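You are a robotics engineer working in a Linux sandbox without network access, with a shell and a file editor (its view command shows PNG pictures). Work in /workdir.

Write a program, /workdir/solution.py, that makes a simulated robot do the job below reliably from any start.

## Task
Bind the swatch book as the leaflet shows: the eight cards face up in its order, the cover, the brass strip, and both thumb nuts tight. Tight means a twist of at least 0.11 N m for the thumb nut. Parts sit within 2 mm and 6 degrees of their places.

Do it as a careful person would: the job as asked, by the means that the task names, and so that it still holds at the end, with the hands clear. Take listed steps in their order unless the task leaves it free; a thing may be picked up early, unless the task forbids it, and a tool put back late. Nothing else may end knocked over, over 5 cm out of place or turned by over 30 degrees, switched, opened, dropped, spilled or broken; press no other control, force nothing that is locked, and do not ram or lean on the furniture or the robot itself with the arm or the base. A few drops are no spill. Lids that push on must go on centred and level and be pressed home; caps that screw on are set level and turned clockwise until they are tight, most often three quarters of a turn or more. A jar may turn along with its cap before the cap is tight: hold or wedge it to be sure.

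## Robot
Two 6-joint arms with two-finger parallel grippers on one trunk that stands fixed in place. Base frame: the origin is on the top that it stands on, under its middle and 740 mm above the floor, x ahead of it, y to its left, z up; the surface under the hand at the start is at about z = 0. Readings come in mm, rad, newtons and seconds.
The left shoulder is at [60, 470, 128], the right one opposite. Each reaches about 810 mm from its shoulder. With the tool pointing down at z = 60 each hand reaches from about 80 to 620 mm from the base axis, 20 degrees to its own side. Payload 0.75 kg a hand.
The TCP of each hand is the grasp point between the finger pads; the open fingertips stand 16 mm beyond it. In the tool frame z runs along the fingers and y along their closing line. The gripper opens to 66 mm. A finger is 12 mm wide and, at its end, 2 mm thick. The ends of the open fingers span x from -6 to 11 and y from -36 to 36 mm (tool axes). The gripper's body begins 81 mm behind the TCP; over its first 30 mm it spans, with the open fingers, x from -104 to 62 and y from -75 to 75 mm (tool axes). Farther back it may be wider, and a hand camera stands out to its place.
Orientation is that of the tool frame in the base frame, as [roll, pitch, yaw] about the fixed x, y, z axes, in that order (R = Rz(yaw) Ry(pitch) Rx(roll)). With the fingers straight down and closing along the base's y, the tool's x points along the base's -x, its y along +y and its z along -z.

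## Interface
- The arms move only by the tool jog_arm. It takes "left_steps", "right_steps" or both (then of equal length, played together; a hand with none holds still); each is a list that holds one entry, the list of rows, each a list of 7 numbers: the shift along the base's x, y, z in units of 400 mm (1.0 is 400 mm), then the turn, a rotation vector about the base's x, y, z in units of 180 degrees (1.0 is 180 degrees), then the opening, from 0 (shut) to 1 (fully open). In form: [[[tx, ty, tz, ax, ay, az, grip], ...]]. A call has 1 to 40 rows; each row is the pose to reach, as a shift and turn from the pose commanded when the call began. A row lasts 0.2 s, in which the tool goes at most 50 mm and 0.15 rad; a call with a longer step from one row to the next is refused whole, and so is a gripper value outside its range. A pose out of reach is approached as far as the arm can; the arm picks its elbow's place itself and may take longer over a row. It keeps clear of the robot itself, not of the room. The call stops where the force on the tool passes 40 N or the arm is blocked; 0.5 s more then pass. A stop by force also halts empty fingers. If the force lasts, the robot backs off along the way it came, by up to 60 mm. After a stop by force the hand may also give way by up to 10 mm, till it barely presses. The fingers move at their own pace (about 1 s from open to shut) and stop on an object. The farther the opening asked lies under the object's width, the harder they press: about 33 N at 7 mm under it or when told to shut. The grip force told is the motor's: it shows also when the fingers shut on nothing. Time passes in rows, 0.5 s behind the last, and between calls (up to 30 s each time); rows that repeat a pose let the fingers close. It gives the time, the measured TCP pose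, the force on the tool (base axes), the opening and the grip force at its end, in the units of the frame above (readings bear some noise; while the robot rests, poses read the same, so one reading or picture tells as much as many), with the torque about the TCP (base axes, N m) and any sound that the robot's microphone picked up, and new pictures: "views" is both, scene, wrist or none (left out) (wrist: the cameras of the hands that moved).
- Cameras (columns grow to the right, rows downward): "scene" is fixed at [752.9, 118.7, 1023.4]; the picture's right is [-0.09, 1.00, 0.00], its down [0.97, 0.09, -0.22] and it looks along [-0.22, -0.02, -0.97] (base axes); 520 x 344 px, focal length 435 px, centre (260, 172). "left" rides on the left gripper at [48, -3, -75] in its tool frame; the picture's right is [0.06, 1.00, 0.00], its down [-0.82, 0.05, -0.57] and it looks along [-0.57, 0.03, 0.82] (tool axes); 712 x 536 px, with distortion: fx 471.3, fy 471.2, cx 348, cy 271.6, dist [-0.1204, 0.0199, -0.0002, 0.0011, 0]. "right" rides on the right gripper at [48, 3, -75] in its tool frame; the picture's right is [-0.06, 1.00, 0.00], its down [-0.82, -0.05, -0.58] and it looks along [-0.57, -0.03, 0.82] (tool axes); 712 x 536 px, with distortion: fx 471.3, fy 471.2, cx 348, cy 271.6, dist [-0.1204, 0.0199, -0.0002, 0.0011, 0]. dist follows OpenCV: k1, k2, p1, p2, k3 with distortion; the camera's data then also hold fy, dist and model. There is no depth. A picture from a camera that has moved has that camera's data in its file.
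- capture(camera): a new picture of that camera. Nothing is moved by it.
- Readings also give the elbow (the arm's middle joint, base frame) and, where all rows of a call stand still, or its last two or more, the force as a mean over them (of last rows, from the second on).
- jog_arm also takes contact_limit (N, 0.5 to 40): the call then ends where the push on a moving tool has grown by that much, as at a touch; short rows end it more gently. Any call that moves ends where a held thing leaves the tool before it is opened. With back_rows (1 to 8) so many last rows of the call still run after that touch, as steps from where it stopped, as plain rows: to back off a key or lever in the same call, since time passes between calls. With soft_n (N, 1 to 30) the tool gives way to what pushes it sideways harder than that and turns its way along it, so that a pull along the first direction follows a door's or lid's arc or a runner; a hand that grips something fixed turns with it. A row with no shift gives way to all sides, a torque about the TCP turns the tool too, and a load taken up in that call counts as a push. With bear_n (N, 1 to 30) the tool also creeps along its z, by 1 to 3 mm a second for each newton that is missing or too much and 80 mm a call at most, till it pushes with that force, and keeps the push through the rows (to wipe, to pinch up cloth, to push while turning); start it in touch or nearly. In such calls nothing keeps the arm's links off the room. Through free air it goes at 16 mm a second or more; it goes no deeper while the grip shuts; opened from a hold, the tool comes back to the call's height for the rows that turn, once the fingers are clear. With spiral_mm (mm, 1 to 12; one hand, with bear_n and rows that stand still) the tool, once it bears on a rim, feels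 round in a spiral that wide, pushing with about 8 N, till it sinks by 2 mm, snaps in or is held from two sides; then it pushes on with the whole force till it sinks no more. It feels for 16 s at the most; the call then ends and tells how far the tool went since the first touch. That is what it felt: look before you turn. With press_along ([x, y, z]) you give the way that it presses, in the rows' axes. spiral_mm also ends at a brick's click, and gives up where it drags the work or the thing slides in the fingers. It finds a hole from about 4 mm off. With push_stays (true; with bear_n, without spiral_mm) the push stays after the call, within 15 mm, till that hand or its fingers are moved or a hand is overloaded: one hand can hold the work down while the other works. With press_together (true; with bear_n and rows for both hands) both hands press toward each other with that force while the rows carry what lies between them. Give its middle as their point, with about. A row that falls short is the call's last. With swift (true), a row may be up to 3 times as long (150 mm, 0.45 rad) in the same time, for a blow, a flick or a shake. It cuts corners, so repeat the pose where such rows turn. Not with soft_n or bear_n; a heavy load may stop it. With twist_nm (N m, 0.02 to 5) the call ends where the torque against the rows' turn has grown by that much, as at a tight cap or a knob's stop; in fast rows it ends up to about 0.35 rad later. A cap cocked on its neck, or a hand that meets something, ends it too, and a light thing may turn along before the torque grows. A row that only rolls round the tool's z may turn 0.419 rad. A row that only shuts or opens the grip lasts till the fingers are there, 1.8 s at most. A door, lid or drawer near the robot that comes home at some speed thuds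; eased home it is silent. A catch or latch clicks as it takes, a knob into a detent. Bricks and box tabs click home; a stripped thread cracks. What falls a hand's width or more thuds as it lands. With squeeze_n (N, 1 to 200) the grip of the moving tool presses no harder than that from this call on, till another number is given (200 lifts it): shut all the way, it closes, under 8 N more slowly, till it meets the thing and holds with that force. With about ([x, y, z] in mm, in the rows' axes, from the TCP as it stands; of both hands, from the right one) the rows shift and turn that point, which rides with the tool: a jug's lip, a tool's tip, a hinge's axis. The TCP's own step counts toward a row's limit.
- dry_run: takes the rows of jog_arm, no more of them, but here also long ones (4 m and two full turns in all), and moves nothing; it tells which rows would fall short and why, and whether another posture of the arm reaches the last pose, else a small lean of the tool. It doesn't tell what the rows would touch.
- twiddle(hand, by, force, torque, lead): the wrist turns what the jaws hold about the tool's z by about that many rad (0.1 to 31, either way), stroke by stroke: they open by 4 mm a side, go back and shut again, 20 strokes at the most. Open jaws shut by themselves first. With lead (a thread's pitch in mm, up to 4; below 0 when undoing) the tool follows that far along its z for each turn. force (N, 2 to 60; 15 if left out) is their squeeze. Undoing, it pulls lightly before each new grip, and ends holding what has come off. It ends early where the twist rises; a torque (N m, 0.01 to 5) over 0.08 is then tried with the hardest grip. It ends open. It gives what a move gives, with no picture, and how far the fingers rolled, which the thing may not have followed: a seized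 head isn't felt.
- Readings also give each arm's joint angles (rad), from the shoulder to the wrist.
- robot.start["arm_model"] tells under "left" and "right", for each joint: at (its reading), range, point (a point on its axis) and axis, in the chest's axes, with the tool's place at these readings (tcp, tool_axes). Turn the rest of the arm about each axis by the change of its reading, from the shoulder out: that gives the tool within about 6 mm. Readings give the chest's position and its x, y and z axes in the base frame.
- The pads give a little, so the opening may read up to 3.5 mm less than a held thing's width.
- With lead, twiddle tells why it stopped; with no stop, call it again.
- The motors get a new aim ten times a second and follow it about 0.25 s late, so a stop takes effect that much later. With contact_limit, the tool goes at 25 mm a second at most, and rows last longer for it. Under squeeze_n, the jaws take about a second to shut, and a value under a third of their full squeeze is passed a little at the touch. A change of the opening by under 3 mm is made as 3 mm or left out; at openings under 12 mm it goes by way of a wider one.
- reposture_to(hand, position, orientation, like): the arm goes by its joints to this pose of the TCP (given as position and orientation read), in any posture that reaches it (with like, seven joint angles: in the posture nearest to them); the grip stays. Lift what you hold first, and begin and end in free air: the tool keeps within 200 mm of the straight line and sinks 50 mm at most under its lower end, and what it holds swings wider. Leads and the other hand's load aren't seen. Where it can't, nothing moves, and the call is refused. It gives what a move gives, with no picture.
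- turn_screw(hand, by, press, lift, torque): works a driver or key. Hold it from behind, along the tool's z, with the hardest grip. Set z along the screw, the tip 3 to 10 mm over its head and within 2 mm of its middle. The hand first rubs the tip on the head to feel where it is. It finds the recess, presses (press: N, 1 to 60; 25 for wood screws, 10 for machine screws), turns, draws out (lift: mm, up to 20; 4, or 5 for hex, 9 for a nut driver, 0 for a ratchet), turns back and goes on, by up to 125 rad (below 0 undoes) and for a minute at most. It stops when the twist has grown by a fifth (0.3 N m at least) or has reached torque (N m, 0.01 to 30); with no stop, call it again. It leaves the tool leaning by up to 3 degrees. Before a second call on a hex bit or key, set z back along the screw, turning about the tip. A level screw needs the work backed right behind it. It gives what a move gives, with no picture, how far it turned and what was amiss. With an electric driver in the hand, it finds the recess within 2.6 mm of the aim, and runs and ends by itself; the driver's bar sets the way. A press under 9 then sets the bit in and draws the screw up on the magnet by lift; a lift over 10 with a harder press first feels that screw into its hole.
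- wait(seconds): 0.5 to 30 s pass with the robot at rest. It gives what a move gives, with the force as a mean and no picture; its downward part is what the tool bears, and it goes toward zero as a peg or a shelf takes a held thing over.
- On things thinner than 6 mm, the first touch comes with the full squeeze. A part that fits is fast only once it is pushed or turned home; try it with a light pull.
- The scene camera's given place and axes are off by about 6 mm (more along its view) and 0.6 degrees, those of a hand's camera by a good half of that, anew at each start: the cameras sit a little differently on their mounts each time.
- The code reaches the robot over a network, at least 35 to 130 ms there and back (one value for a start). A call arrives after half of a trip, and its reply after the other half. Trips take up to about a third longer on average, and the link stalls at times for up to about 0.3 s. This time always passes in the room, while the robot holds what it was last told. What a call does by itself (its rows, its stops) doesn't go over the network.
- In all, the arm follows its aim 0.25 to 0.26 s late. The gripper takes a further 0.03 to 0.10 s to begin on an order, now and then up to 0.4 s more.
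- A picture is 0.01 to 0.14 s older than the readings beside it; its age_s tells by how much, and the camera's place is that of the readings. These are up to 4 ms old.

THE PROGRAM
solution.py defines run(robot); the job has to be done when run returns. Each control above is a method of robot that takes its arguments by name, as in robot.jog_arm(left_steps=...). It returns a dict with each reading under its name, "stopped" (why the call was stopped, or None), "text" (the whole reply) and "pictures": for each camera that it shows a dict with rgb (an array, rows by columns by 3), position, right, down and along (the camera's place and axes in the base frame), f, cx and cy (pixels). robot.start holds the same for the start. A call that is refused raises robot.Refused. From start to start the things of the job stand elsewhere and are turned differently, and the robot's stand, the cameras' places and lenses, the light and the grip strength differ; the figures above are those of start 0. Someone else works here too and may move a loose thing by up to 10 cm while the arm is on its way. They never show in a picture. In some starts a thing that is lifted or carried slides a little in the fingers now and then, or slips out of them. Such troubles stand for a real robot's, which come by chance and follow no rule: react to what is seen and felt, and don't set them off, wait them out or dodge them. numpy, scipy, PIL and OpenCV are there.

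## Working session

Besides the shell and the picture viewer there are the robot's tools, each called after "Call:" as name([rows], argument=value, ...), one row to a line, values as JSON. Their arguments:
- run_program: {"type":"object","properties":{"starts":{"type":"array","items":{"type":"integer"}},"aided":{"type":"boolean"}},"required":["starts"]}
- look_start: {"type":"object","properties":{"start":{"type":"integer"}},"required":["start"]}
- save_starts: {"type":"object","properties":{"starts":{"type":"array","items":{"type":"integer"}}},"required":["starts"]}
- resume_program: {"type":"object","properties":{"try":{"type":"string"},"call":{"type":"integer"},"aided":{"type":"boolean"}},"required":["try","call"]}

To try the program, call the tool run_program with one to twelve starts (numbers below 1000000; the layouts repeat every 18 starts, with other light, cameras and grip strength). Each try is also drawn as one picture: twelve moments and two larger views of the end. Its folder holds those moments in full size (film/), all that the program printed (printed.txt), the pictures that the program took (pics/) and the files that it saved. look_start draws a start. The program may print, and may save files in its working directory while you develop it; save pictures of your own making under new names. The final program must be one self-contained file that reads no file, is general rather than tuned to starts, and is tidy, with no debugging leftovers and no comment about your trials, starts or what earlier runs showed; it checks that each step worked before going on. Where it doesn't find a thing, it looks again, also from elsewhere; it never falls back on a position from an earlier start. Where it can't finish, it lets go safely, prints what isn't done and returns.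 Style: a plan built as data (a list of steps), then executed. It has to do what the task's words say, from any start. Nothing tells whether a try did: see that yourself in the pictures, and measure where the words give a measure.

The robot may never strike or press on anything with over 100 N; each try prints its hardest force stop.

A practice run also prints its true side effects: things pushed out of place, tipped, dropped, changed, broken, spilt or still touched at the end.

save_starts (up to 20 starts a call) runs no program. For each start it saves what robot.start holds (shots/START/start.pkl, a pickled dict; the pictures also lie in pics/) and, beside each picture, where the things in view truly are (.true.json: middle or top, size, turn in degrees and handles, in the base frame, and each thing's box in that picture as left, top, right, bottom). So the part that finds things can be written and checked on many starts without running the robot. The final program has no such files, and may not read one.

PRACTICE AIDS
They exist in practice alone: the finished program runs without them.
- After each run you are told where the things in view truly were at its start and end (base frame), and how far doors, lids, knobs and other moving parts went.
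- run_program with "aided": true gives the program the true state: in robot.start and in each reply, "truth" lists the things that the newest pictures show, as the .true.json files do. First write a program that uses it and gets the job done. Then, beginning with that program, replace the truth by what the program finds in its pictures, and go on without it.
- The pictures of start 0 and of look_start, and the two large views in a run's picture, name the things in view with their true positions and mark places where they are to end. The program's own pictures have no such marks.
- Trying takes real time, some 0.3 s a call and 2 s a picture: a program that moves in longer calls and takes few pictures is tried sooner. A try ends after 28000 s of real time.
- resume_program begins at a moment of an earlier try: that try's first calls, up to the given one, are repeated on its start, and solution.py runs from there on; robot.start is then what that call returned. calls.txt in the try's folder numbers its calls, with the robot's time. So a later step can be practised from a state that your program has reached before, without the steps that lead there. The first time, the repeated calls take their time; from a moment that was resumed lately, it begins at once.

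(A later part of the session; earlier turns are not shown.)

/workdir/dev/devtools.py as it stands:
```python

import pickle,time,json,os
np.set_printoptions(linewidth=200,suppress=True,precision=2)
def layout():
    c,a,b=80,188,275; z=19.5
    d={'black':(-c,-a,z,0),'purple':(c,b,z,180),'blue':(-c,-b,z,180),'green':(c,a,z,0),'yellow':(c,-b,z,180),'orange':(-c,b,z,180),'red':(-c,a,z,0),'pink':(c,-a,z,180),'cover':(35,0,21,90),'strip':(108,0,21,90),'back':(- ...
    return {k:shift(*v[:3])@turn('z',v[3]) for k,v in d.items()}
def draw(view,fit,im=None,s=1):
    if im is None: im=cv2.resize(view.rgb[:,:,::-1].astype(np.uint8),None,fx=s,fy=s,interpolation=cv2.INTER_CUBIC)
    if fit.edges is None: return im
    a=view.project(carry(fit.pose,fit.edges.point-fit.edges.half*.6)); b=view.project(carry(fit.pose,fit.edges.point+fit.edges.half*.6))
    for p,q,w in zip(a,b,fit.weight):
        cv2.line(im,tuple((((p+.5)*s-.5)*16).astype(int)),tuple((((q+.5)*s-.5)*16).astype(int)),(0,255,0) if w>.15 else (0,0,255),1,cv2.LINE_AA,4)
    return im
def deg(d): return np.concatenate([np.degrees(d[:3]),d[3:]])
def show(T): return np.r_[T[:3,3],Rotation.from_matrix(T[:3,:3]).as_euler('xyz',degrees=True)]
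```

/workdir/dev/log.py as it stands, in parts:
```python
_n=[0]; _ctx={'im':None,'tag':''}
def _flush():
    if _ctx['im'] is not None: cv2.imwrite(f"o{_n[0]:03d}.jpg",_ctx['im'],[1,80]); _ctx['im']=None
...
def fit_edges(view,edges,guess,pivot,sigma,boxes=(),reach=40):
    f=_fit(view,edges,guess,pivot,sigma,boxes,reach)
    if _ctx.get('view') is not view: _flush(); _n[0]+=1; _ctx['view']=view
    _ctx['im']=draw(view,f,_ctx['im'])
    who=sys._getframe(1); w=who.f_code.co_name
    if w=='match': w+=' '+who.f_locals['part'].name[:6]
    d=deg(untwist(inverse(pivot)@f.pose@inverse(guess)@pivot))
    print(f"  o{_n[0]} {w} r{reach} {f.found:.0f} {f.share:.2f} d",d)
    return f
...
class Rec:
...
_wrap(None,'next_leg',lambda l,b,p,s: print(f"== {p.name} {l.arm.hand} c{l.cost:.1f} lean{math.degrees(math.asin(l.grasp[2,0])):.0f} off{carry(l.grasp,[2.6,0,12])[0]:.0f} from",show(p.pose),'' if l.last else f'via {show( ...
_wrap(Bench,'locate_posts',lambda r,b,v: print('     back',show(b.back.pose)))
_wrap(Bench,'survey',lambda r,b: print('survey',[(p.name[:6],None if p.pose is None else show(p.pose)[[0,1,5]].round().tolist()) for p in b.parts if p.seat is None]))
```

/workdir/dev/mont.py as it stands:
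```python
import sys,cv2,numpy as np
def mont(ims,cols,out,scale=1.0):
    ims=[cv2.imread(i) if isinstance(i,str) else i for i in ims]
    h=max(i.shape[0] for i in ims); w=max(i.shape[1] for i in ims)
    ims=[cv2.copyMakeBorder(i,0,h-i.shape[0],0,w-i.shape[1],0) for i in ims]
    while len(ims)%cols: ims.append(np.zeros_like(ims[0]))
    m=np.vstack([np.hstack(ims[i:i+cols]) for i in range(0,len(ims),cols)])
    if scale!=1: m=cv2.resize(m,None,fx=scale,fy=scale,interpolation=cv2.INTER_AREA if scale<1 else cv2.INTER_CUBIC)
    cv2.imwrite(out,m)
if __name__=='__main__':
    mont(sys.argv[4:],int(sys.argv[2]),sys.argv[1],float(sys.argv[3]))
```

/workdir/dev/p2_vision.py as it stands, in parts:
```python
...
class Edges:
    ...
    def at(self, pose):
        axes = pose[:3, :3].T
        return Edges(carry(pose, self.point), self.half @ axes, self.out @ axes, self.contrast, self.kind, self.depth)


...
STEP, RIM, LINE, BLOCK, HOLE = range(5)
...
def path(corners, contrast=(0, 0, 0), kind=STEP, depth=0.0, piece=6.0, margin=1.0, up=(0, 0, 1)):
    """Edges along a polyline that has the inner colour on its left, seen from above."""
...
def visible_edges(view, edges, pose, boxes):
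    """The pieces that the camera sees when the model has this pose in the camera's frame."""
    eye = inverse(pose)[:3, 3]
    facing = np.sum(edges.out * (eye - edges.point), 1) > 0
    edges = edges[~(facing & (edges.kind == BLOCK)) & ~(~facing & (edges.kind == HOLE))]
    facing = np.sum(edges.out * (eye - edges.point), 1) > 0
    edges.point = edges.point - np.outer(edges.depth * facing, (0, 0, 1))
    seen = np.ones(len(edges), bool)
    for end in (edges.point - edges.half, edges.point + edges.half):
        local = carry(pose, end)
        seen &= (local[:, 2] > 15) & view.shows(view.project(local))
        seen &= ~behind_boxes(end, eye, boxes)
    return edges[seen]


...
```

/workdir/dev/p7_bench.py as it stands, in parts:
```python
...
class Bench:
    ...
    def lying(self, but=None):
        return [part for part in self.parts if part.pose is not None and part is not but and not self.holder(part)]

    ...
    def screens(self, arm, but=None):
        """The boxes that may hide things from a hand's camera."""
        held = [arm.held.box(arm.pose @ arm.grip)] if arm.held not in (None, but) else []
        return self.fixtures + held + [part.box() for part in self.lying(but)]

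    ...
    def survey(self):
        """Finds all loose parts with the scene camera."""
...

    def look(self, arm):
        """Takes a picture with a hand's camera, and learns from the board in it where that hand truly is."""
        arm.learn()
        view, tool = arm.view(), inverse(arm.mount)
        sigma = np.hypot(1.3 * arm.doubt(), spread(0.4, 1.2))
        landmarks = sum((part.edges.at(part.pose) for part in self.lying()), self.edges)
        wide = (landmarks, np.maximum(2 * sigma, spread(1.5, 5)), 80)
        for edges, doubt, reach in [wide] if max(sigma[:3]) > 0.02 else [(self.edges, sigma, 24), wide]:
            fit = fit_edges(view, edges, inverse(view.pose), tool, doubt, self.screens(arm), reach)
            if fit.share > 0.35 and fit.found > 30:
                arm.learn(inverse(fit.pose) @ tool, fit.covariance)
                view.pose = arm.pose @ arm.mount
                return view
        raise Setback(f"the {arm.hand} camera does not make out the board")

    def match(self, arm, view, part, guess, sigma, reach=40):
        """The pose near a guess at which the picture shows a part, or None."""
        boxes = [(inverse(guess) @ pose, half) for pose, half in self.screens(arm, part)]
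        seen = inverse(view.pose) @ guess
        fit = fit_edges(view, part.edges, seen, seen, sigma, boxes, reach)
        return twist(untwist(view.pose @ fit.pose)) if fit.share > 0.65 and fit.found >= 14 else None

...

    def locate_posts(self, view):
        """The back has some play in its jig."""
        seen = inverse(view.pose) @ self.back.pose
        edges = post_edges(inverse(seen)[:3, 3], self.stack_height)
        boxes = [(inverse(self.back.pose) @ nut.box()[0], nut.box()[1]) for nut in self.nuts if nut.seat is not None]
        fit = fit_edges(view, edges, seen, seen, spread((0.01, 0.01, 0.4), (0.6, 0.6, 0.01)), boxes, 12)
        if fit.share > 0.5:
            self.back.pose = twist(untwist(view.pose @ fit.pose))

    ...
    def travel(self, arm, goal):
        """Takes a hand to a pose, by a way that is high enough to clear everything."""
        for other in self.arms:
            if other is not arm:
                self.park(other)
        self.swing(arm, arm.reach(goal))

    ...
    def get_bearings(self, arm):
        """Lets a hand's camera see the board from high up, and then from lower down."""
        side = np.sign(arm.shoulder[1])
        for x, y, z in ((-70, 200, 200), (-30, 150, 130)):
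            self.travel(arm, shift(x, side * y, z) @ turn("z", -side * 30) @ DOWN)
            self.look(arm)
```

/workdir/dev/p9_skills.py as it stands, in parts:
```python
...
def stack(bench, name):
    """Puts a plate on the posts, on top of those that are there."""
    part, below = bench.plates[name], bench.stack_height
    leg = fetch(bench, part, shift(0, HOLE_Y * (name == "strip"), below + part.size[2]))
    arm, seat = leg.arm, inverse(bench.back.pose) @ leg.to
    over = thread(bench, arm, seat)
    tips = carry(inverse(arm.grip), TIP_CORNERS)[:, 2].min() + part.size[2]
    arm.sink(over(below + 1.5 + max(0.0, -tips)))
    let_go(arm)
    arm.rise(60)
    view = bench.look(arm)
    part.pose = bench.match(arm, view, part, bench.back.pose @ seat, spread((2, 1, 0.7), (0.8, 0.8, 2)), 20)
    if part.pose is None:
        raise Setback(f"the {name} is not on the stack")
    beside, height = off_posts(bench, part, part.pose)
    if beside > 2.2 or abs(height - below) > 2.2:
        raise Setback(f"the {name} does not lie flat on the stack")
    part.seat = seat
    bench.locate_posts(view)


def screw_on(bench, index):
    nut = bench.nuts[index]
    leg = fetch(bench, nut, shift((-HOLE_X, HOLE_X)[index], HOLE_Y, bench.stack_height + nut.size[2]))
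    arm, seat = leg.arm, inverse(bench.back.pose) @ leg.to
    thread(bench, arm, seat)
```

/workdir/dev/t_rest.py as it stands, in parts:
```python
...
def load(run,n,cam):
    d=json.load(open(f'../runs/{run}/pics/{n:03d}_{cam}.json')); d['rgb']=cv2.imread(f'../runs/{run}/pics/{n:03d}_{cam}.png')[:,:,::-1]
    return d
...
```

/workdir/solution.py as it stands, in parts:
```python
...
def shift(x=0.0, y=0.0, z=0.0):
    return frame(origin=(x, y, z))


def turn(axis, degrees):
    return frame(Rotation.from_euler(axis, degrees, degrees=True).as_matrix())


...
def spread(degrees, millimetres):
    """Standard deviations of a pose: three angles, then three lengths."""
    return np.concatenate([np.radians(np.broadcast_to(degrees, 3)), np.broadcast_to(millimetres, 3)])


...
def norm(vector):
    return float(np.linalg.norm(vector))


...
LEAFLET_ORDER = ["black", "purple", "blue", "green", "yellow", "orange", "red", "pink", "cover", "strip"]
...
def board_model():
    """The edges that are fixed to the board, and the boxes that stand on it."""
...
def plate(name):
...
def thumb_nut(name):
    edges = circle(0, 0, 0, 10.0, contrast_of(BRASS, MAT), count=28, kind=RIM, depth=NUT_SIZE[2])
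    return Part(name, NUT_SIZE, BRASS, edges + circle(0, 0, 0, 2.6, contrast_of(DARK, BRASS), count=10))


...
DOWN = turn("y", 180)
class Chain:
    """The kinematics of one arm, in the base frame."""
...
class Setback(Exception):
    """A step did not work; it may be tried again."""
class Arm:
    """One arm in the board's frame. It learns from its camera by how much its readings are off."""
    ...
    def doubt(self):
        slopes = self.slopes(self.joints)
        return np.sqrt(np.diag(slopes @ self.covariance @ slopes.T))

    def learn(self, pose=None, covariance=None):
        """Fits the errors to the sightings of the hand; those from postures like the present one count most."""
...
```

Call:
run_program(starts=[0], aided=true)

```text
start 0: the program crashed; ended at 177 s after 90 calls; force stops 0; side effects: swatch purple is still touched; picture: runs/015_start0/film.png
truly, at the start (base frame, mm): black swatch card middle [380.0, -88.0, 18.0], turned 0.0 degrees; purple swatch card middle [540.0, 375.0, 18.0], turned 180.0 degrees; blue swatch card middle [380.0, -175.0, 18.0], turned 180.0 degrees; green swatch card middle [540.0, 288.0, 18.0], turned 0.0 degrees; yellow swatch card middle [540.0, -175.0, 18.0], turned 180.0 degrees; orange swatch card middle [380.0, 375.0, 18.0], turned 180.0 degrees; red swatch card middle [380.0, 288.0, 18.0], turned 0.0 degrees; pink swatch card middle [540.0, -88.0, 18.0], turned 180.0 degrees; swatch book cover middle [495.0, 100.0, 19.0], turned 90.0 degrees; brass strip middle [568.0, 100.0, 19.0], turned 90.0 degrees; thumb nut middle [315.0, -23.0, 16.0], turned -88.0 degrees; thumb nut middle [356.0, 217.0, 16.0], turned 23.0 degrees; swatch book leaflet middle [178.0, 74.0, 133.0],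 turned 93.0 degrees; swatch book back middle [385.0, 100.0, 32.0], turned 90.0 degrees; swatch work board middle [460.0, 100.0, 9.0], turned 90.0 degrees
truly, at the end (base frame, mm): black swatch card middle [385.0, 101.0, 18.0], turned 89.0 degrees; purple swatch card middle [540.0, 376.0, 37.0], turned 180.0 degrees; blue swatch card middle [380.0, -175.0, 18.0], turned 180.0 degrees; green swatch card middle [540.0, 288.0, 18.0], turned 0.0 degrees; yellow swatch card middle [540.0, -175.0, 18.0], turned 180.0 degrees; orange swatch card middle [380.0, 375.0, 18.0], turned 180.0 degrees; red swatch card middle [380.0, 288.0, 18.0], turned 0.0 degrees; pink swatch card middle [540.0, -88.0, 18.0], turned 180.0 degrees; swatch book cover middle [495.0, 100.0, 19.0], turned 90.0 degrees; brass strip middle [568.0, 100.0, 19.0], turned 90.0 degrees; thumb nut middle [315.0, -23.0, 16.0], turned -88.0 degrees; thumb nut middle [356.0, 217.0, 16.0], turned 23.0 degrees; swatch work board middle [460.0, 100.0, 9.0], turned 90.0 degrees; swatch book back middle [385.0, 100.0, 32.0], turned 90.0 degrees
 -0.75 -0.42 -0.6 ]
[58 122s] sink right [-0.53  0.71  0.77  0.66  0.01  0.92]
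[60 124s] sink right [-0.75  0.76  0.88  0.7  -0.47 -0.69]
  o14 look r24 55 0.38 d [ 0.02 -0.06 -0.1  -0.    0.01 -0.11]
  o14 match black r40 148 1.00 d [-0.01  0.02 -0.   -0.02  0.   -0.  ]
     off_posts 1.19 h 32.2 [ 0.59  0.14 34.47 -0.74 -0.72 -0.93]
[66 131s] sink right [-0.64  0.76  1.    0.7  -1.56  0.06]
  o15 look r24 131 0.48 d [ 0.04 -0.02 -0.05 -0.11  0.16 -0.01]
  o15 match black r20 107 0.84 d [ 0.26 -0.11 -0.94  1.09  0.25  0.01]
     off_posts 1.67 h 0.2 [ 1.09  0.25  2.51  0.26 -0.11 -0.94]
  o15 locate_posts r12 71 0.87 d [ 0.    0.   -0.27  0.57  0.54  0.  ]
     back [-75.54   0.57  17.     0.     0.    89.73]
== purple left c0.1 lean-0 off-0 from [ 80.  275.   19.5   0.    0.  180. ] 
  o16 look r24 30 0.91 d [-0.01  0.01 -0.02 -2.74 -3.08 -2.76]
  o16 look r80 171 0.98 d [ 0.27  0.13 -0.01 -3.04 -2.85 -2.4 ]
  o16 match purple r50 122 1.00 d [ 0.26  0.1  -0.02 -0.24 -0.01 -0.41]
[82 166s] come_down left [ 0.    0.2   0.37  0.28  0.24 -0.54]
  o17 look r24 24 0.89 d [-0.1  -0.08  0.01  0.06 -0.35 -0.64]
  o17 look r80 149 0.98 d [-0.06  0.02 -0.02 -0.05 -0.41 -0.53]
  o17 match purple r50 116 1.00 d [ 0.1   0.02 -0.   -0.07  0.07 -0.  ]
[87 172s] sink left [ 0.03  0.42  0.3  -0.34 -1.02 -0.22]
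[88 174s] grip 53.5 9.7
  o18 look r24 16 0.84 d [-0.03 -0.   -0.02  0.21  0.25  0.09]
  o18 look r80 25 0.89 d [-0.11  0.02 -0.05  0.21  0.16  0.05]
Traceback (most recent call last):
  File "solution.py", line 1374, in run
    for name in LEAFLET_ORDER: stack(b,name)
                               ~~~~~^^^^^^^^
  File "solution.py", line 1287, in stack
    leg = fetch(bench, part, shift(0, HOLE_Y * (name == "strip"), below + part.size[2]))
  File "solution.py", line 1246, in fetch
    pick(bench, leg.arm, part, leg.grasp)
    ~~~~^^^^^^^^^^^^^^^^^^^^^^^^^^^^^^^^^
  File "solution.py", line 1218, in pick
    bench.check_grip(arm)
    ~~~~~~~~~~~~~~~~^^^^^
  File "solution.py", line 1021, in check_grip
    view, before = self.look(arm), arm.grip
                   ~~~~~~~~~^^^^^
  File "solution.py", line 1000, in look
    raise Setback(f"the {arm.hand} camera does not make out the board")
<run_path>.Setback: the left camera does not make out the board
```

```bash
cd /workdir/runs/015_start0; head -48 printed.txt | cut -c1-200; python3 /workdir/dev/mont.py /tmp/m.png 3 0.75 o008.jpg o010.jpg o012.jpg o014.jpg o015.jpg o018.jpg
```

```text
  o1 <genexpr> r16 295 0.62 d [-0.37  0.2  -0.15  7.03  7.54 14.17]
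  o1 <genexpr> r16 184 0.39 d [ 0.17 -0.11 -0.22 -6.88 -7.07 13.74]
  o2 __init__ r60 88 0.96 d [-0.07  0.01  0.11 -0.82 -3.12  2.56]
  o3 __init__ r60 85 0.92 d [ 0.22  0.01  0.18  2.76  2.99 -1.88]
  o4 <genexpr> r16 294 0.62 d [-0.38  0.22 -0.13  7.07  7.58 14.26]
  o4 <genexpr> r16 186 0.39 d [ 0.18 -0.1  -0.24 -6.69 -7.02 13.58]
survey [('back', [-75.0, 0.0, 90.0]), ('black', [-80.0, -188.0, 0.0]), ('purple', [80.0, 275.0, 180.0]), ('blue', [-80.0, -275.0, 180.0]), ('green', [80.0, 188.0, 0.0]), ('yellow', [82.0, -275.0, 180.
  o5 look r80 790 0.75 d [-1.77  3.31  1.86 -5.62 11.5   0.5 ]
  o6 look r24 224 0.68 d [-0.11  0.03 -0.09 -0.66 -0.13 -1.92]
  o7 look r80 815 0.74 d [ 1.51 -0.04 -0.19 -9.56 -2.72  0.04]
  o8 look r24 235 0.69 d [ 0.07  0.08 -0.03 -0.36  1.53 -0.3 ]
== black right c7.1 lean-25 off-26 from [ -80.  -188.    19.5    0.     0.     0. ] 
  o9 look r80 539 0.74 d [-0.07  0.17  0.33 -0.68 -0.39  0.83]
  o9 match black r50 112 0.88 d [-0.03 -0.2   0.05  0.73 -0.03 -0.65]
[33 81s] come_down right [ 0.35  0.16 -0.06 -0.43  0.32  0.79]
  o10 look r24 69 0.33 d [ 0.   -0.02 -0.04  0.07  0.22  0.14]
  o10 look r80 500 0.71 d [ 0.04 -0.01 -0.02  0.03  0.16 -0.26]
  o10 match black r50 142 0.95 d [ 0.62  0.01 -0.02 -0.   -0.04  0.18]
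[37 86s] sink right [ 0.94  0.12 -0.15 -0.72  1.03  0.4 ]
[38 88s] grip 53.5 9.5
  o11 look r24 42 0.34 d [-0.08 -0.   -0.07  0.06  0.06  0.33]
  o11 look r80 252 0.66 d [-0.05 -0.   -0.11  0.1  -0.13 -0.02]
  o11 match black r40 148 1.00 d [ 0.03 -0.16  0.96  1.04 -1.48  0.38]
  o12 look r24 45 0.64 d [-0.13 -0.01  0.11 -0.12  0.51 -0.35]
  o12 match black r40 147 0.99 d [-0.04  0.01 -0.04 -0.02 -0.03  0.01]
[55 119s] come_down right [-0.45  0.72  0.59  0.34 -0.45 -0.94]
  o13 look r24 44 0.37 d [-0.05 -0.02  0.06 -0.1  -0.16  0.18]
  o13 match black r40 146 0.99 d [-0.    0.01 -0.02  0.02 -0.01 -0.03]
     off_posts 0.75 h 42.8 [ 0.36  0.1  45.29 -0.75 -0.42 -0.6 ]
[58 122s] sink right [-0.53  0.71  0.77  0.66  0.01  0.92]
[60 124s] sink right [-0.75  0.76  0.88  0.7  -0.47 -0.69]
  o14 look r24 55 0.38 d [ 0.02 -0.06 -0.1  -0.    0.01 -0.11]
  o14 match black r40 148 1.00 d [-0.01  0.02 -0.   -0.02  0.   -0.  ]
     off_posts 1.19 h 32.2 [ 0.59  0.14 34.47 -0.74 -0.72 -0.93]
[66 131s] sink right [-0.64  0.76  1.    0.7  -1.56  0.06]
  o15 look r24 131 0.48 d [ 0.04 -0.02 -0.05 -0.11  0.16 -0.01]
  o15 match black r20 107 0.84 d [ 0.26 -0.11 -0.94  1.09  0.25  0.01]
     off_posts 1.67 h 0.2 [ 1.09  0.25  2.51  0.26 -0.11 -0.94]
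  o15 locate_posts r12 71 0.87 d [ 0.    0.   -0.27  0.57  0.54  0.  ]
     back [-75.54   0.57  17.     0.     0.    89.73]
== purple left c0.1 lean-0 off-0 from [ 80.  275.   19.5   0.    0.  180. ] 
  o16 look r24 30 0.91 d [-0.01  0.01 -0.02 -2.74 -3.08 -2.76]
  o16 look r80 171 0.98 d [ 0.27  0.13 -0.01 -3.04 -2.85 -2.4 ]
  o16 match purple r50 122 1.00 d [ 0.26  0.1  -0.02 -0.24 -0.01 -0.41]
[82 166s] come_down left [ 0.    0.2   0.37  0.28  0.24 -0.54]
  o17 look r24 24 0.89 d [-0.1  -0.08  0.01  0.06 -0.35 -0.64]
  o17 look r80 149 0.98 d [-0.06  0.02 -0.02 -0.05 -0.41 -0.53]
  o17 match purple r50 116 1.00 d [ 0.1   0.02 -0.   -0.07  0.07 -0.  ]
```

View /tmp/m.png

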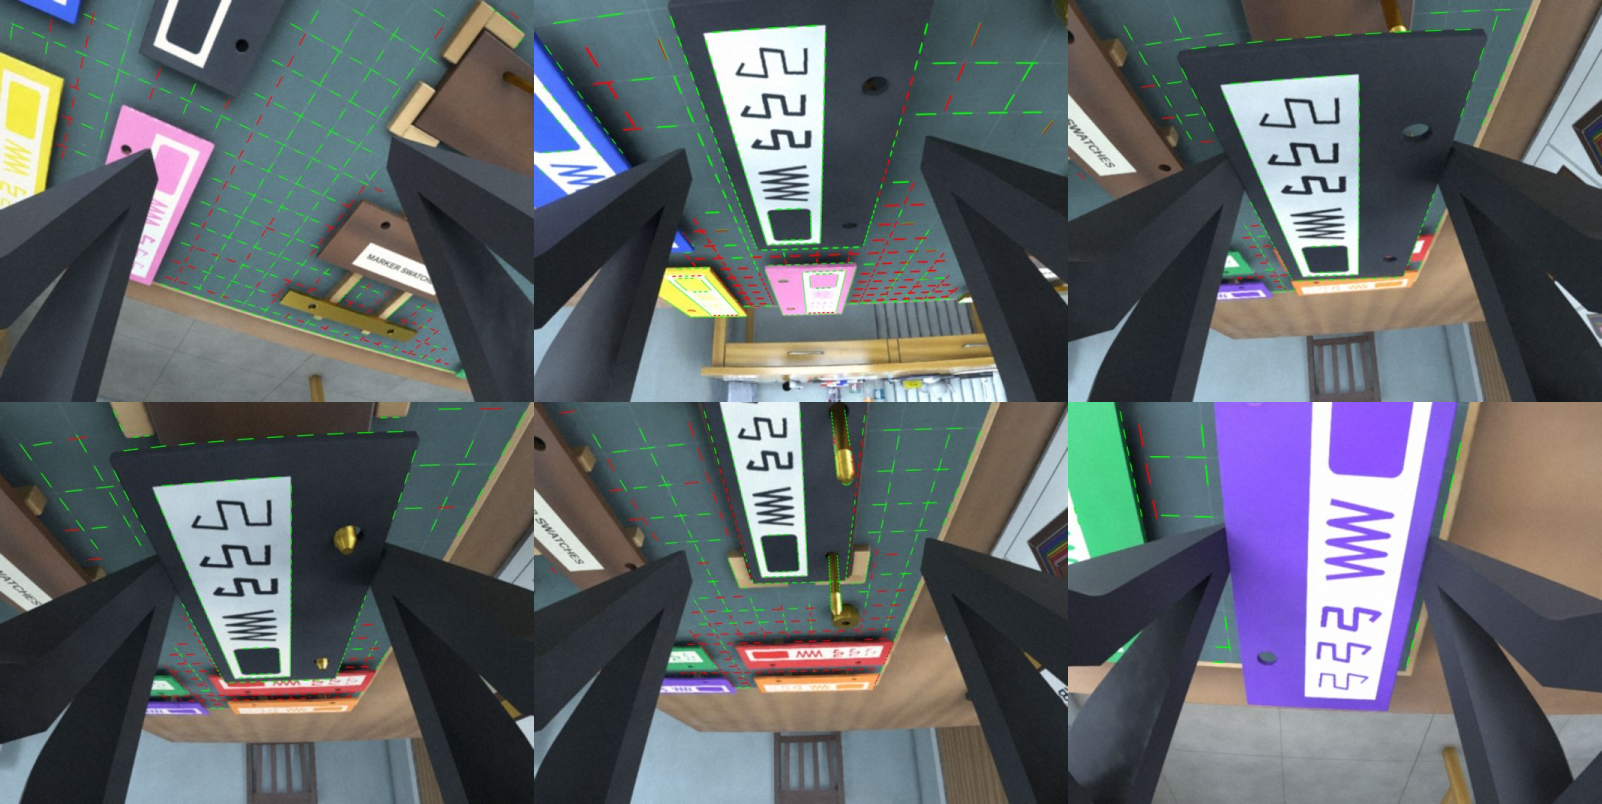

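```bash
cd /workdir/dev && python3 - <<'E'
s=open('p7_bench.py').read()
a=s.index("    def look(self, arm):"); b=s.index("    def match(")
s=s[:a]+'''    def register(self, arm, view, edges, least, reach, slack=0.0):
        """Learns from these edges in a hand's picture where that hand truly is. Tells whether they were there."""
        tool = inverse(arm.mount)
        fit = fit_edges(view, edges, inverse(view.pose), tool, np.hypot(1.3 * arm.doubt(), least), self.screens(arm), reach)
        if fit.share < 0.4 or fit.found < 10:
            return False
        arm.learn(inverse(fit.pose) @ tool, fit.covariance + np.diag(spread(0.3 * slack, slack) ** 2))
        view.pose = arm.pose @ arm.mount
        return True

    def look(self, arm):
        """A picture of a hand's camera, placed by the board in it; if need be by the loose parts first."""
        arm.learn()
        view = arm.view()
        if max(arm.doubt()[:3]) > 0.025 or not self.register(arm, view, self.edges, spread(0.4, 1.2), 24):
            landmarks = sum((part.edges.at(part.pose) for part in self.lying()), self.edges)
            if self.register(arm, view, landmarks, spread(1.5, 5), 80, slack=2.0):
                self.register(arm, view, self.edges, spread(0.2, 0.6), 12)
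        return view

'''+s[b:]
s=s.replace('''        for x, y, z in ((-70, 200, 200), (-30, 150, 130)):
            self.travel(arm, shift(x, side * y, z) @ turn("z", -side * 30) @ DOWN)
            self.look(arm)
''','''        for x, y, z in ((-70, 200, 200), (-30, 150, 130), (0, 230, 170), (-60, 120, 220)):
            self.travel(arm, shift(x, side * y, z) @ turn("z", -side * 30) @ DOWN)
            self.look(arm)
            if len(arm.sightings) >= 3:
                return
        raise Setback(f"the {arm.hand} camera does not make out the board")
''')
open('p7_bench.py','w').write(s)
s=open('p2_vision.py').read()
s=s.replace('''    seen = np.ones(len(edges), bool)
''','''    sight = edges.point - eye
    plane = np.cross(sight, edges.half)
    across = np.abs(np.sum(plane * edges.out, 1)) / np.linalg.norm(plane, axis=1) / np.linalg.norm(sight, axis=1)
    seen = (edges.kind != LINE) | (across * view.focal[0] > 1.2)
''')
open('p2_vision.py','w').write(s)
s=open('p9_skills.py').read()
s=s.replace('''    view = bench.look(arm)
    part.pose = bench.match''','''    view = bench.look(arm)
    bench.locate_posts(view, below + part.size[2])
    part.pose = bench.match''').replace("    part.seat = seat\n    bench.locate_posts(view)\n","    part.seat = seat\n")
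open('p9_skills.py','w').write(s)
s=open('p7_bench.py').read()
s=s.replace("def locate_posts(self, view):","def locate_posts(self, view, above):").replace("inverse(seen)[:3, 3], self.stack_height)","inverse(seen)[:3, 3], above)")
open('p7_bench.py','w').write(s)
s=open('log.py').read()
s=s.replace("lambda r,b,v: print('     back'","lambda r,b,v,h: print('     back'")
s=s.replace("""    print(f"  o{_n[0]} {w} r{reach}""","""    if w not in ('<genexpr>','__init__'): print(f"  o{_n[0]} {w} r{reach}""")
s+='''
def checkpoint(b,tag):
    _flush(); nm=lambda p: p and p.name
    st={'arms':[{k:v for k,v in vars(a).items() if k not in ('robot','chain','held')}|{'held':nm(a.held),'chain':vars(a.chain)} for a in b.arms],'parts':[(p.pose,p.seat) for p in b.parts],'board':b.board,'leaflet':b.leaflet}
    pickle.dump(st,open(f'cp{b.robot.calls}.pkl','wb')); print(f'CHECKPOINT {b.robot.calls} {b.robot.clock:.0f}s',tag)
def restore(robot,path):
    st=pickle.load(open(path,'rb')); b=Bench.__new__(Bench); b.robot=robot; robot.calls=int(path.split('cp')[-1][:-4])
    b.edges,b.fixtures=board_model(); b.back,b.plates=plate('back'),{n:plate(n) for n in LEAFLET_ORDER}; b.nuts=[thumb_nut('first thumb nut'),thumb_nut('second thumb nut')]
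    b.parts=[b.back,*b.plates.values(),*b.nuts]; b.board,b.leaflet=st['board'],st['leaflet']; b.arms=[]
    for p,(P,S) in zip(b.parts,st['parts']): p.pose,p.seat=P,S
    for d in st['arms']:
        a=Arm.__new__(Arm); a.__dict__.update(d); a.robot=robot; a.chain=Chain.__new__(Chain); a.chain.__dict__.update(d['chain'])
        a.held=next((p for p in b.parts if p.name==d['held']),None); b.arms.append(a)
    return b
'''
open('log.py','w').write(s)
E
cat > x7.py <<'E'

def run(robot):
    robot=Rec(robot)
    b=Bench(robot); b.survey()
    for a in b.arms: b.get_bearings(a)
    try:
        for name in LEAFLET_ORDER: checkpoint(b,name); stack(b,name)
        checkpoint(b,'nut'); screw_on(b,0)
    finally: checkpoint(b,'end')
E
cat p[1-9]*.py devtools.py log.py x7.py > ../solution.py
```

```text
(no output)
```

Call:
run_program(starts=[0], aided=true)

```text
start 0: the program ran to its end; ended at 1190 s after 684 calls; force stops 0; side effects: swatch nut is still touched; picture: runs/016_start0/film.png
truly, at the start (base frame, mm): black swatch card middle [380.0, -88.0, 18.0], turned 0.0 degrees; purple swatch card middle [540.0, 375.0, 18.0], turned 180.0 degrees; blue swatch card middle [380.0, -175.0, 18.0], turned 180.0 degrees; green swatch card middle [540.0, 288.0, 18.0], turned 0.0 degrees; yellow swatch card middle [540.0, -175.0, 18.0], turned 180.0 degrees; orange swatch card middle [380.0, 375.0, 18.0], turned 180.0 degrees; red swatch card middle [380.0, 288.0, 18.0], turned 0.0 degrees; pink swatch card middle [540.0, -88.0, 18.0], turned 180.0 degrees; swatch book cover middle [495.0, 100.0, 19.0], turned 90.0 degrees; brass strip middle [568.0, 100.0, 19.0], turned 90.0 degrees; thumb nut middle [315.0, -23.0, 16.0], turned -88.0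 degrees; thumb nut middle [356.0, 217.0, 16.0], turned 23.0 degrees; swatch book leaflet middle [178.0, 74.0, 133.0], turned 93.0 degrees; swatch book back middle [385.0, 100.0, 32.0], turned 90.0 degrees; swatch work board middle [460.0, 100.0, 9.0], turned 90.0 degrees
truly, at the end (base frame, mm): black swatch card middle [385.0, 98.0, 18.0], turned 89.0 degrees; pink swatch card middle [385.0, 98.0, 35.0], turned 90.0 degrees; swatch book cover middle [385.0, 99.0, 38.0], turned 90.0 degrees; brass strip middle [366.0, 98.0, 42.0], turned 90.0 degrees; thumb nut middle [315.0, -23.0, 16.0], turned -88.0 degrees; thumb nut middle [371.0, 57.0, 68.0], turned -40.0 degrees; swatch book back middle [385.0, 99.0, 32.0], turned 90.0 degrees; swatch work board middle [460.0, 100.0, 9.0], turned 90.0 degrees; swatch book leaflet middle [178.0, 74.0, 133.0], turned 93.0 degrees
   0.13  0.9   0.05 -0.15]
     off_posts 0.79 h 42.4 [ 0.58 17.81 45.29 -0.4   1.53  0.58]
[639 1103s] sink left [ 1.51  0.31 -0.52  0.23 -0.99 -0.34]
[641 1106s] sink left [ 1.43  0.33 -0.38  0.43  0.25 -0.2 ]
  o96 register r24 45 0.88 d [-0.09  0.09 -0.    0.03  0.13 -0.24]
  o96 match strip r40 36 0.88 d [ 0.05 -0.39  0.01 -0.1   0.01 -0.27]
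     off_posts 0.77 h 31.8 [-0.46 18.29 35.13 -0.3   1.03  0.4 ]
[642 1106s] sink left [ 1.03  0.3  -0.41  0.39  0.4   1.57]
  o97 register r24 147 0.86 d [-0.01 -0.11 -0.07  0.01 -0.12  0.3 ]
  o97 locate_posts r12 11 0.42 d [ 0.   -0.   -0.04 -0.31 -0.43 -0.  ]
     back [-75.8   -0.28  17.    -0.    -0.    89.71]
  o97 match strip r20 64 0.93 d [ 0.15  0.56  0.17 -1.25  0.09 -1.91]
     off_posts 1.31 h 22.5 [-1.25 18.09 26.09  0.15  0.56  0.17]
CHECKPOINT 646 1113s nut
== first thumb nut left c0.0 lean-0 off2 from [-105.    117.     22.45    0.      0.      0.  ] 
  o98 register r24 86 0.95 d [ 0.05 -0.14  0.04  0.38 -0.01 -0.13]
  o98 match first  r50 17 0.45 d [ 0.3  -0.43 -0.01  0.74  0.21 -1.95]
  o98 match first  r100 32 0.84 d [-3.4   6.26 -0.02 -1.69 -1.38 -9.79]
[656 1136s] come_down left [-0.15 -0.03  0.08  0.07  0.23 -0.6 ]
  o99 register r24 45 0.85 d [-0.1  -0.09  0.16 -0.29  0.11 -0.32]
  o99 match first  r50 28 0.74 d [ 0.1   0.73 -0.01 -1.86 -1.46  0.46]
[661 1142s] sink left [ 0.37  1.36 -0.29 -2.47 -2.13 -5.96]
[662 1144s] grip 18.8 19.0
  o100 register r24 41 0.87 d [ 0.01 -0.06  0.1   0.18 -0.21  0.41]
  o100 match first  r40 18 0.60 d [-2.21 -2.37 -0.02 -1.81  2.5  -0.51]
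  o100 match first  r100 21 0.68 d [  1.57 -12.27  -0.18  -3.57   1.68  -1.68]
  o101 register r24 40 0.89 d [-0.08 -0.01  0.09  0.61 -0.45 -0.37]
  o101 match first  r40 19 0.61 d [-0.91 -0.42 -0.   -0.22 -0.07 -0.27]
  o101 match first  r100 20 0.67 d [-2.09 11.88  0.27  2.22  0.55  0.59]
[678 1186s] come_down left [ 0.1   0.08  0.24  0.13  0.22 -0.11]
  o102 register r24 64 0.97 d [-0.02 -0.13  0.1   0.21  0.04 -0.08]
  o102 match first  r40 20 0.67 d [-0.99 -0.07 -0.   -0.04  0.03 -0.14]
     off_posts 0.22 h 41.5 [ -40.     17.67   54.48   -0.97   -0.23 -150.24]
[681 1188s] sink left [ 0.64 -0.7   0.16  0.02 -0.83  1.45]
[683 1190s] sink left [ 0.81 -0.54  0.14 -0.18 -0.22 -0.2 ]
  o103 register r24 57 0.95 d [ 0.07 -0.01 -0.01 -0.12 -0.2   0.06]
  o103 match first  r40 20 0.67 d [-0.33 -0.6  -0.    0.02  0.35  0.4 ]
     off_posts 0.39 h 34.7 [ -39.96   17.64   47.65   -1.22   -1.05 -150.14]
CHECKPOINT 684 1190s end
```

```bash
cd /workdir/runs/016_start0; grep -E "^==|off_posts|back \[|grip|STOP|TEXT|CHECK" printed.txt | cut -c1-130; python3 /workdir/dev/mont.py /tmp/m.png 3 0.75 o097.jpg o098.jpg o099.jpg o100.jpg o102.jpg o103.jpg
```

```text
CHECKPOINT 22 59s black
== black right c7.1 lean-25 off-26 from [ -80.  -188.    19.5    0.     0.     0. ] 
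[38 87s] grip 53.5 9.6
     off_posts 0.95 h 42.6 [ 0.43  0.74 44.66 -0.38 -0.74 -0.12]
     off_posts 1.05 h 40.1 [-0.37 -0.9  42.43  0.02 -0.23 -0.15]
     off_posts 1.33 h 43.4 [ 1.23 -0.34 45.48 -0.71 -0.9   0.03]
     off_posts 0.39 h 36.2 [-0.37 -0.1  38.65 -0.13 -0.06 -0.21]
     off_posts 0.93 h 31.3 [ 0.13 -0.72 33.69 -0.28 -0.28 -0.24]
     back [-74.73  -0.63  17.    -0.    -0.    89.97]
     off_posts 0.74 h -0.4 [-0.15 -0.47  2.06 -0.12 -0.07 -0.39]
CHECKPOINT 99 174s purple
== purple left c0.0 lean-0 off-0 from [ 80.  275.   19.5   0.    0.  180. ] 
[117 212s] grip 53.5 9.6
     off_posts 0.28 h 41.2 [ 0.27  0.12 43.56 -0.29  0.29  0.07]
     off_posts 0.52 h 31.3 [-0.45  0.01 33.64 -0.2   0.25  0.14]
     back [-74.99  -0.91  17.    -0.    -0.    90.1 ]
     off_posts 0.78 h 2.7 [0.37 0.66 4.87 0.78 0.13 0.  ]
CHECKPOINT 140 244s blue
== blue right c3.4 lean25 off-26 from [ -80.  -275.    19.5    0.     0.   180. ] 
[159 282s] grip 53.5 10.2
     off_posts 1.00 h 42.8 [-0.16 -0.74 44.8  -0.87 -1.12  0.29]
     off_posts 0.57 h 42.0 [ 0.18 -0.31 44.07 -0.17 -0.67 -0.25]
     off_posts 1.04 h 31.8 [ 0.81 -0.28 33.79 -0.27 -0.89 -0.27]
     back [-75.34  -0.65  17.    -0.    -0.    89.95]
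     off_posts 0.41 h 5.7 [ 0.35  0.2   7.4   1.29  0.59 -0.  ]
CHECKPOINT 195 338s green
== green left c0.2 lean-0 off-0 from [ 80.  188.   19.5   0.    0.    0. ] 
[218 389s] grip 53.5 10.0
     off_posts 1.11 h 39.2 [ 0.73  0.68 41.36  0.29 -0.4  -0.12]
     off_posts 0.35 h 40.2 [ 0.25  0.27 42.59 -0.63  0.42 -0.03]
     off_posts 1.09 h 31.2 [-0.94 -0.5  33.55 -0.57  0.41 -0.  ]
     back [-75.24  -0.79  17.    -0.    -0.    90.01]
     off_posts 0.50 h 7.4 [-0.29  0.37  9.74  0.42 -0.06  0.02]
CHECKPOINT 252 437s yellow
== yellow right c7.1 lean5 off0 from [  82.  -275.    19.5    0.     0.   180. ] via [ -80.  -275.    19.5    0.     0.     0. ]
[274 485s] grip 53.5 9.8
== yellow right c3.1 lean25 off-26 from [ -80.63 -274.79   19.22    0.25   -0.24   -0.48] 
[309 550s] grip 53.5 10.3
     off_posts 0.33 h 39.1 [-0.15  0.13 41.65 -0.48 -0.2  -0.31]
     off_posts 0.78 h 31.2 [ 0.61  0.02 33.73 -0.39  0.17 -0.39]
     back [-75.46  -0.37  17.    -0.    -0.    89.88]
     off_posts 0.66 h 10.2 [-0.51  0.31 12.19  1.36  0.13 -0.14]
CHECKPOINT 340 604s orange
== orange left c0.3 lean-0 off-0 from [-80.  275.   19.5   0.    0.  180. ] 
[359 643s] grip 53.5 10.1
     off_posts 0.67 h 40.4 [-0.17  0.55 42.77  0.35 -0.07  0.11]
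     off_posts 0.76 h 31.3 [-0.74  0.06 33.81 -0.03  0.02  0.03]
     back [-75.82  -0.52  17.    -0.    -0.    89.95]
     off_posts 0.49 h 12.3 [-0.3   0.32 14.57  0.59  0.04  0.03]
CHECKPOINT 387 681s red
== red left c0.1 lean-0 off0 from [-80.  188.   19.5   0.    0.    0. ] 
[402 708s] grip 53.5 9.6
     off_posts 0.80 h 40.8 [ 0.77 -0.24 43.12 -0.27  0.31  0.2 ]
     off_posts 1.44 h 30.1 [-0.12 -1.25 32.63 -0.62  0.26  0.21]
     back [-75.17  -0.79  17.    -0.    -0.    89.78]
     off_posts 0.92 h 14.6 [ 0.96  0.06 16.93  0.52  0.06  0.28]
CHECKPOINT 428 748s pink
== pink right c8.0 lean15 off13 from [  80.  -188.    19.5    0.     0.   180. ] via [ -80.  -275.    19.5    0.     0.   180. ]
[450 798s] grip 53.5 9.9
== pink right c2.9 lean25 off-26 from [ -79.87 -275.05   19.03    0.5    -0.1  -179.98] 
[485 863s] grip 53.5 9.8
     off_posts 0.88 h 41.6 [ 0.13 -0.78 43.7  -0.73 -0.91 -0.07]
     off_posts 0.93 h 38.4 [-0.1   0.82 40.83 -0.14  0.15 -0.16]
     off_posts 0.97 h 41.3 [-0.67 -0.65 43.46 -0.39 -0.65 -0.15]
     off_posts 1.54 h 31.1 [-0.06 -1.36 33.31 -0.75 -0.75 -0.2 ]
     back [-75.49  -0.74  17.    -0.    -0.    89.68]
     off_posts 0.66 h 17.6 [-0.36 -0.11 19.53  1.81  0.02  0.52]
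CHECKPOINT 537 935s cover
== cover left c0.4 lean10 off1 from [35.  0. 21.  0.  0. 90.] 
[563 989s] grip 53.2 19.4
     off_posts 0.38 h 40.4 [ 0.14  0.28 44.27  0.16 -0.11  0.1 ]
     off_posts 0.84 h 29.7 [ 0.89 -0.05 33.68  0.12  0.01  0.25]
     back [-75.8   -0.28  17.    -0.    -0.    89.71]
     off_posts 0.69 h 22.0 [-0.33 -0.6  25.04  0.65  1.12 -0.01]
CHECKPOINT 587 1019s strip
== strip left c6.8 lean35 off2 from [110.   2.  21.   0.   0.  90.] 
[603 1050s] grip 15.4 19.9
     off_posts 0.97 h 40.4 [-0.13 18.62 42.08 -0.06 -3.33 -0.5 ]
     off_posts 1.82 h 42.1 [ 1.91 18.08 44.89 -0.34  1.76 -0.22]
     off_posts 0.79 h 42.4 [ 0.58 17.81 45.29 -0.4   1.53  0.58]
     off_posts 0.77 h 31.8 [-0.46 18.29 35.13 -0.3   1.03  0.4 ]
     back [-75.8   -0.28  17.    -0.    -0.    89.71]
     off_posts 1.31 h 22.5 [-1.25 18.09 26.09  0.15  0.56  0.17]
CHECKPOINT 646 1113s nut
== first thumb nut left c0.0 lean-0 off2 from [-105.    117.     22.45    0.      0.      0.  ] 
[662 1144s] grip 18.8 19.0
     off_posts 0.22 h 41.5 [ -40.     17.67   54.48   -0.97   -0.23 -150.24]
     off_posts 0.39 h 34.7 [ -39.96   17.64   47.65   -1.22   -1.05 -150.14]
CHECKPOINT 684 1190s end
```

View /tmp/m.png

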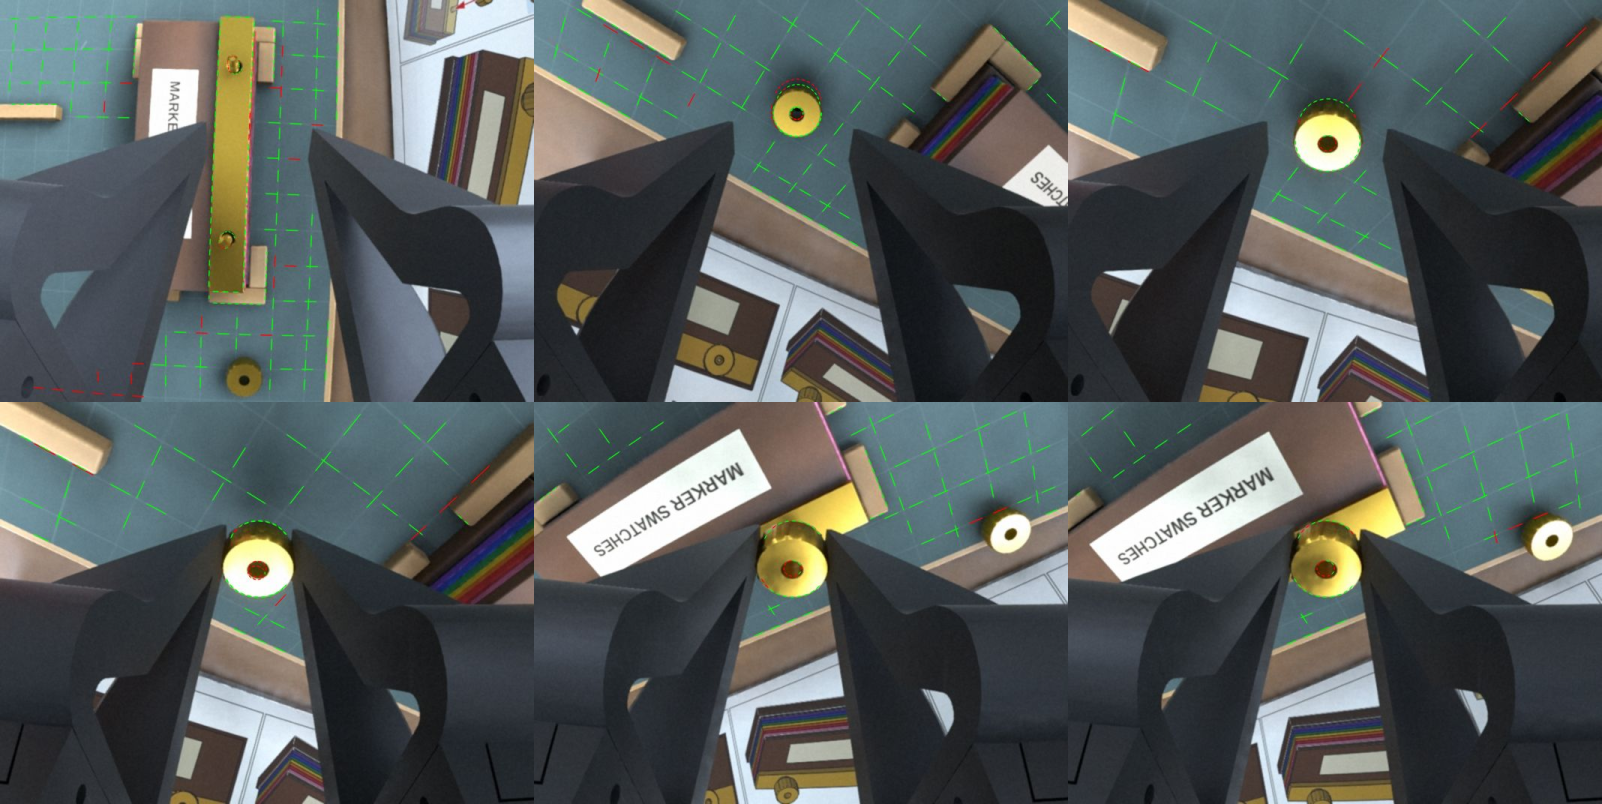

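```bash
cd /workdir/runs/016_start0/pics; ls | tail -16; python3 - <<'E'
import cv2,glob,sys
sys.path.insert(0,'/workdir/dev'); from mont import mont
fs=sorted(glob.glob('*left.png'))[-6:]
ims=[]
for f,(x,y) in zip(fs,[(351,148),(346,185),(345,210),(345,210),(345,210),(345,210)]):
    im=cv2.imread(f)[y-65:y+65,x-65:x+65]; ims.append(cv2.resize(im,None,fx=3.6,fy=3.6,interpolation=cv2.INTER_CUBIC))
ims=ims[:3]+ims[4:5]
for f,(x,y) in (('../../011_start0/pics/038_left.png',(65,65)),('../../011_start0/pics/023_left.png',(97,65))):
    ims.append(cv2.resize(cv2.imread(f)[y-65:y+65,x-65:x+65],None,fx=3.6,fy=3.6,interpolation=cv2.INTER_CUBIC))
mont(ims,3,'/tmp/m.png')
E
```

```text
698_left.json
698_left.png
702_left.json
702_left.png
707_left.json
707_left.png
713_left.json
713_left.png
720_left.json
720_left.png
725_left.json
725_left.png
736_left.json
736_left.png
741_left.json
741_left.png
```

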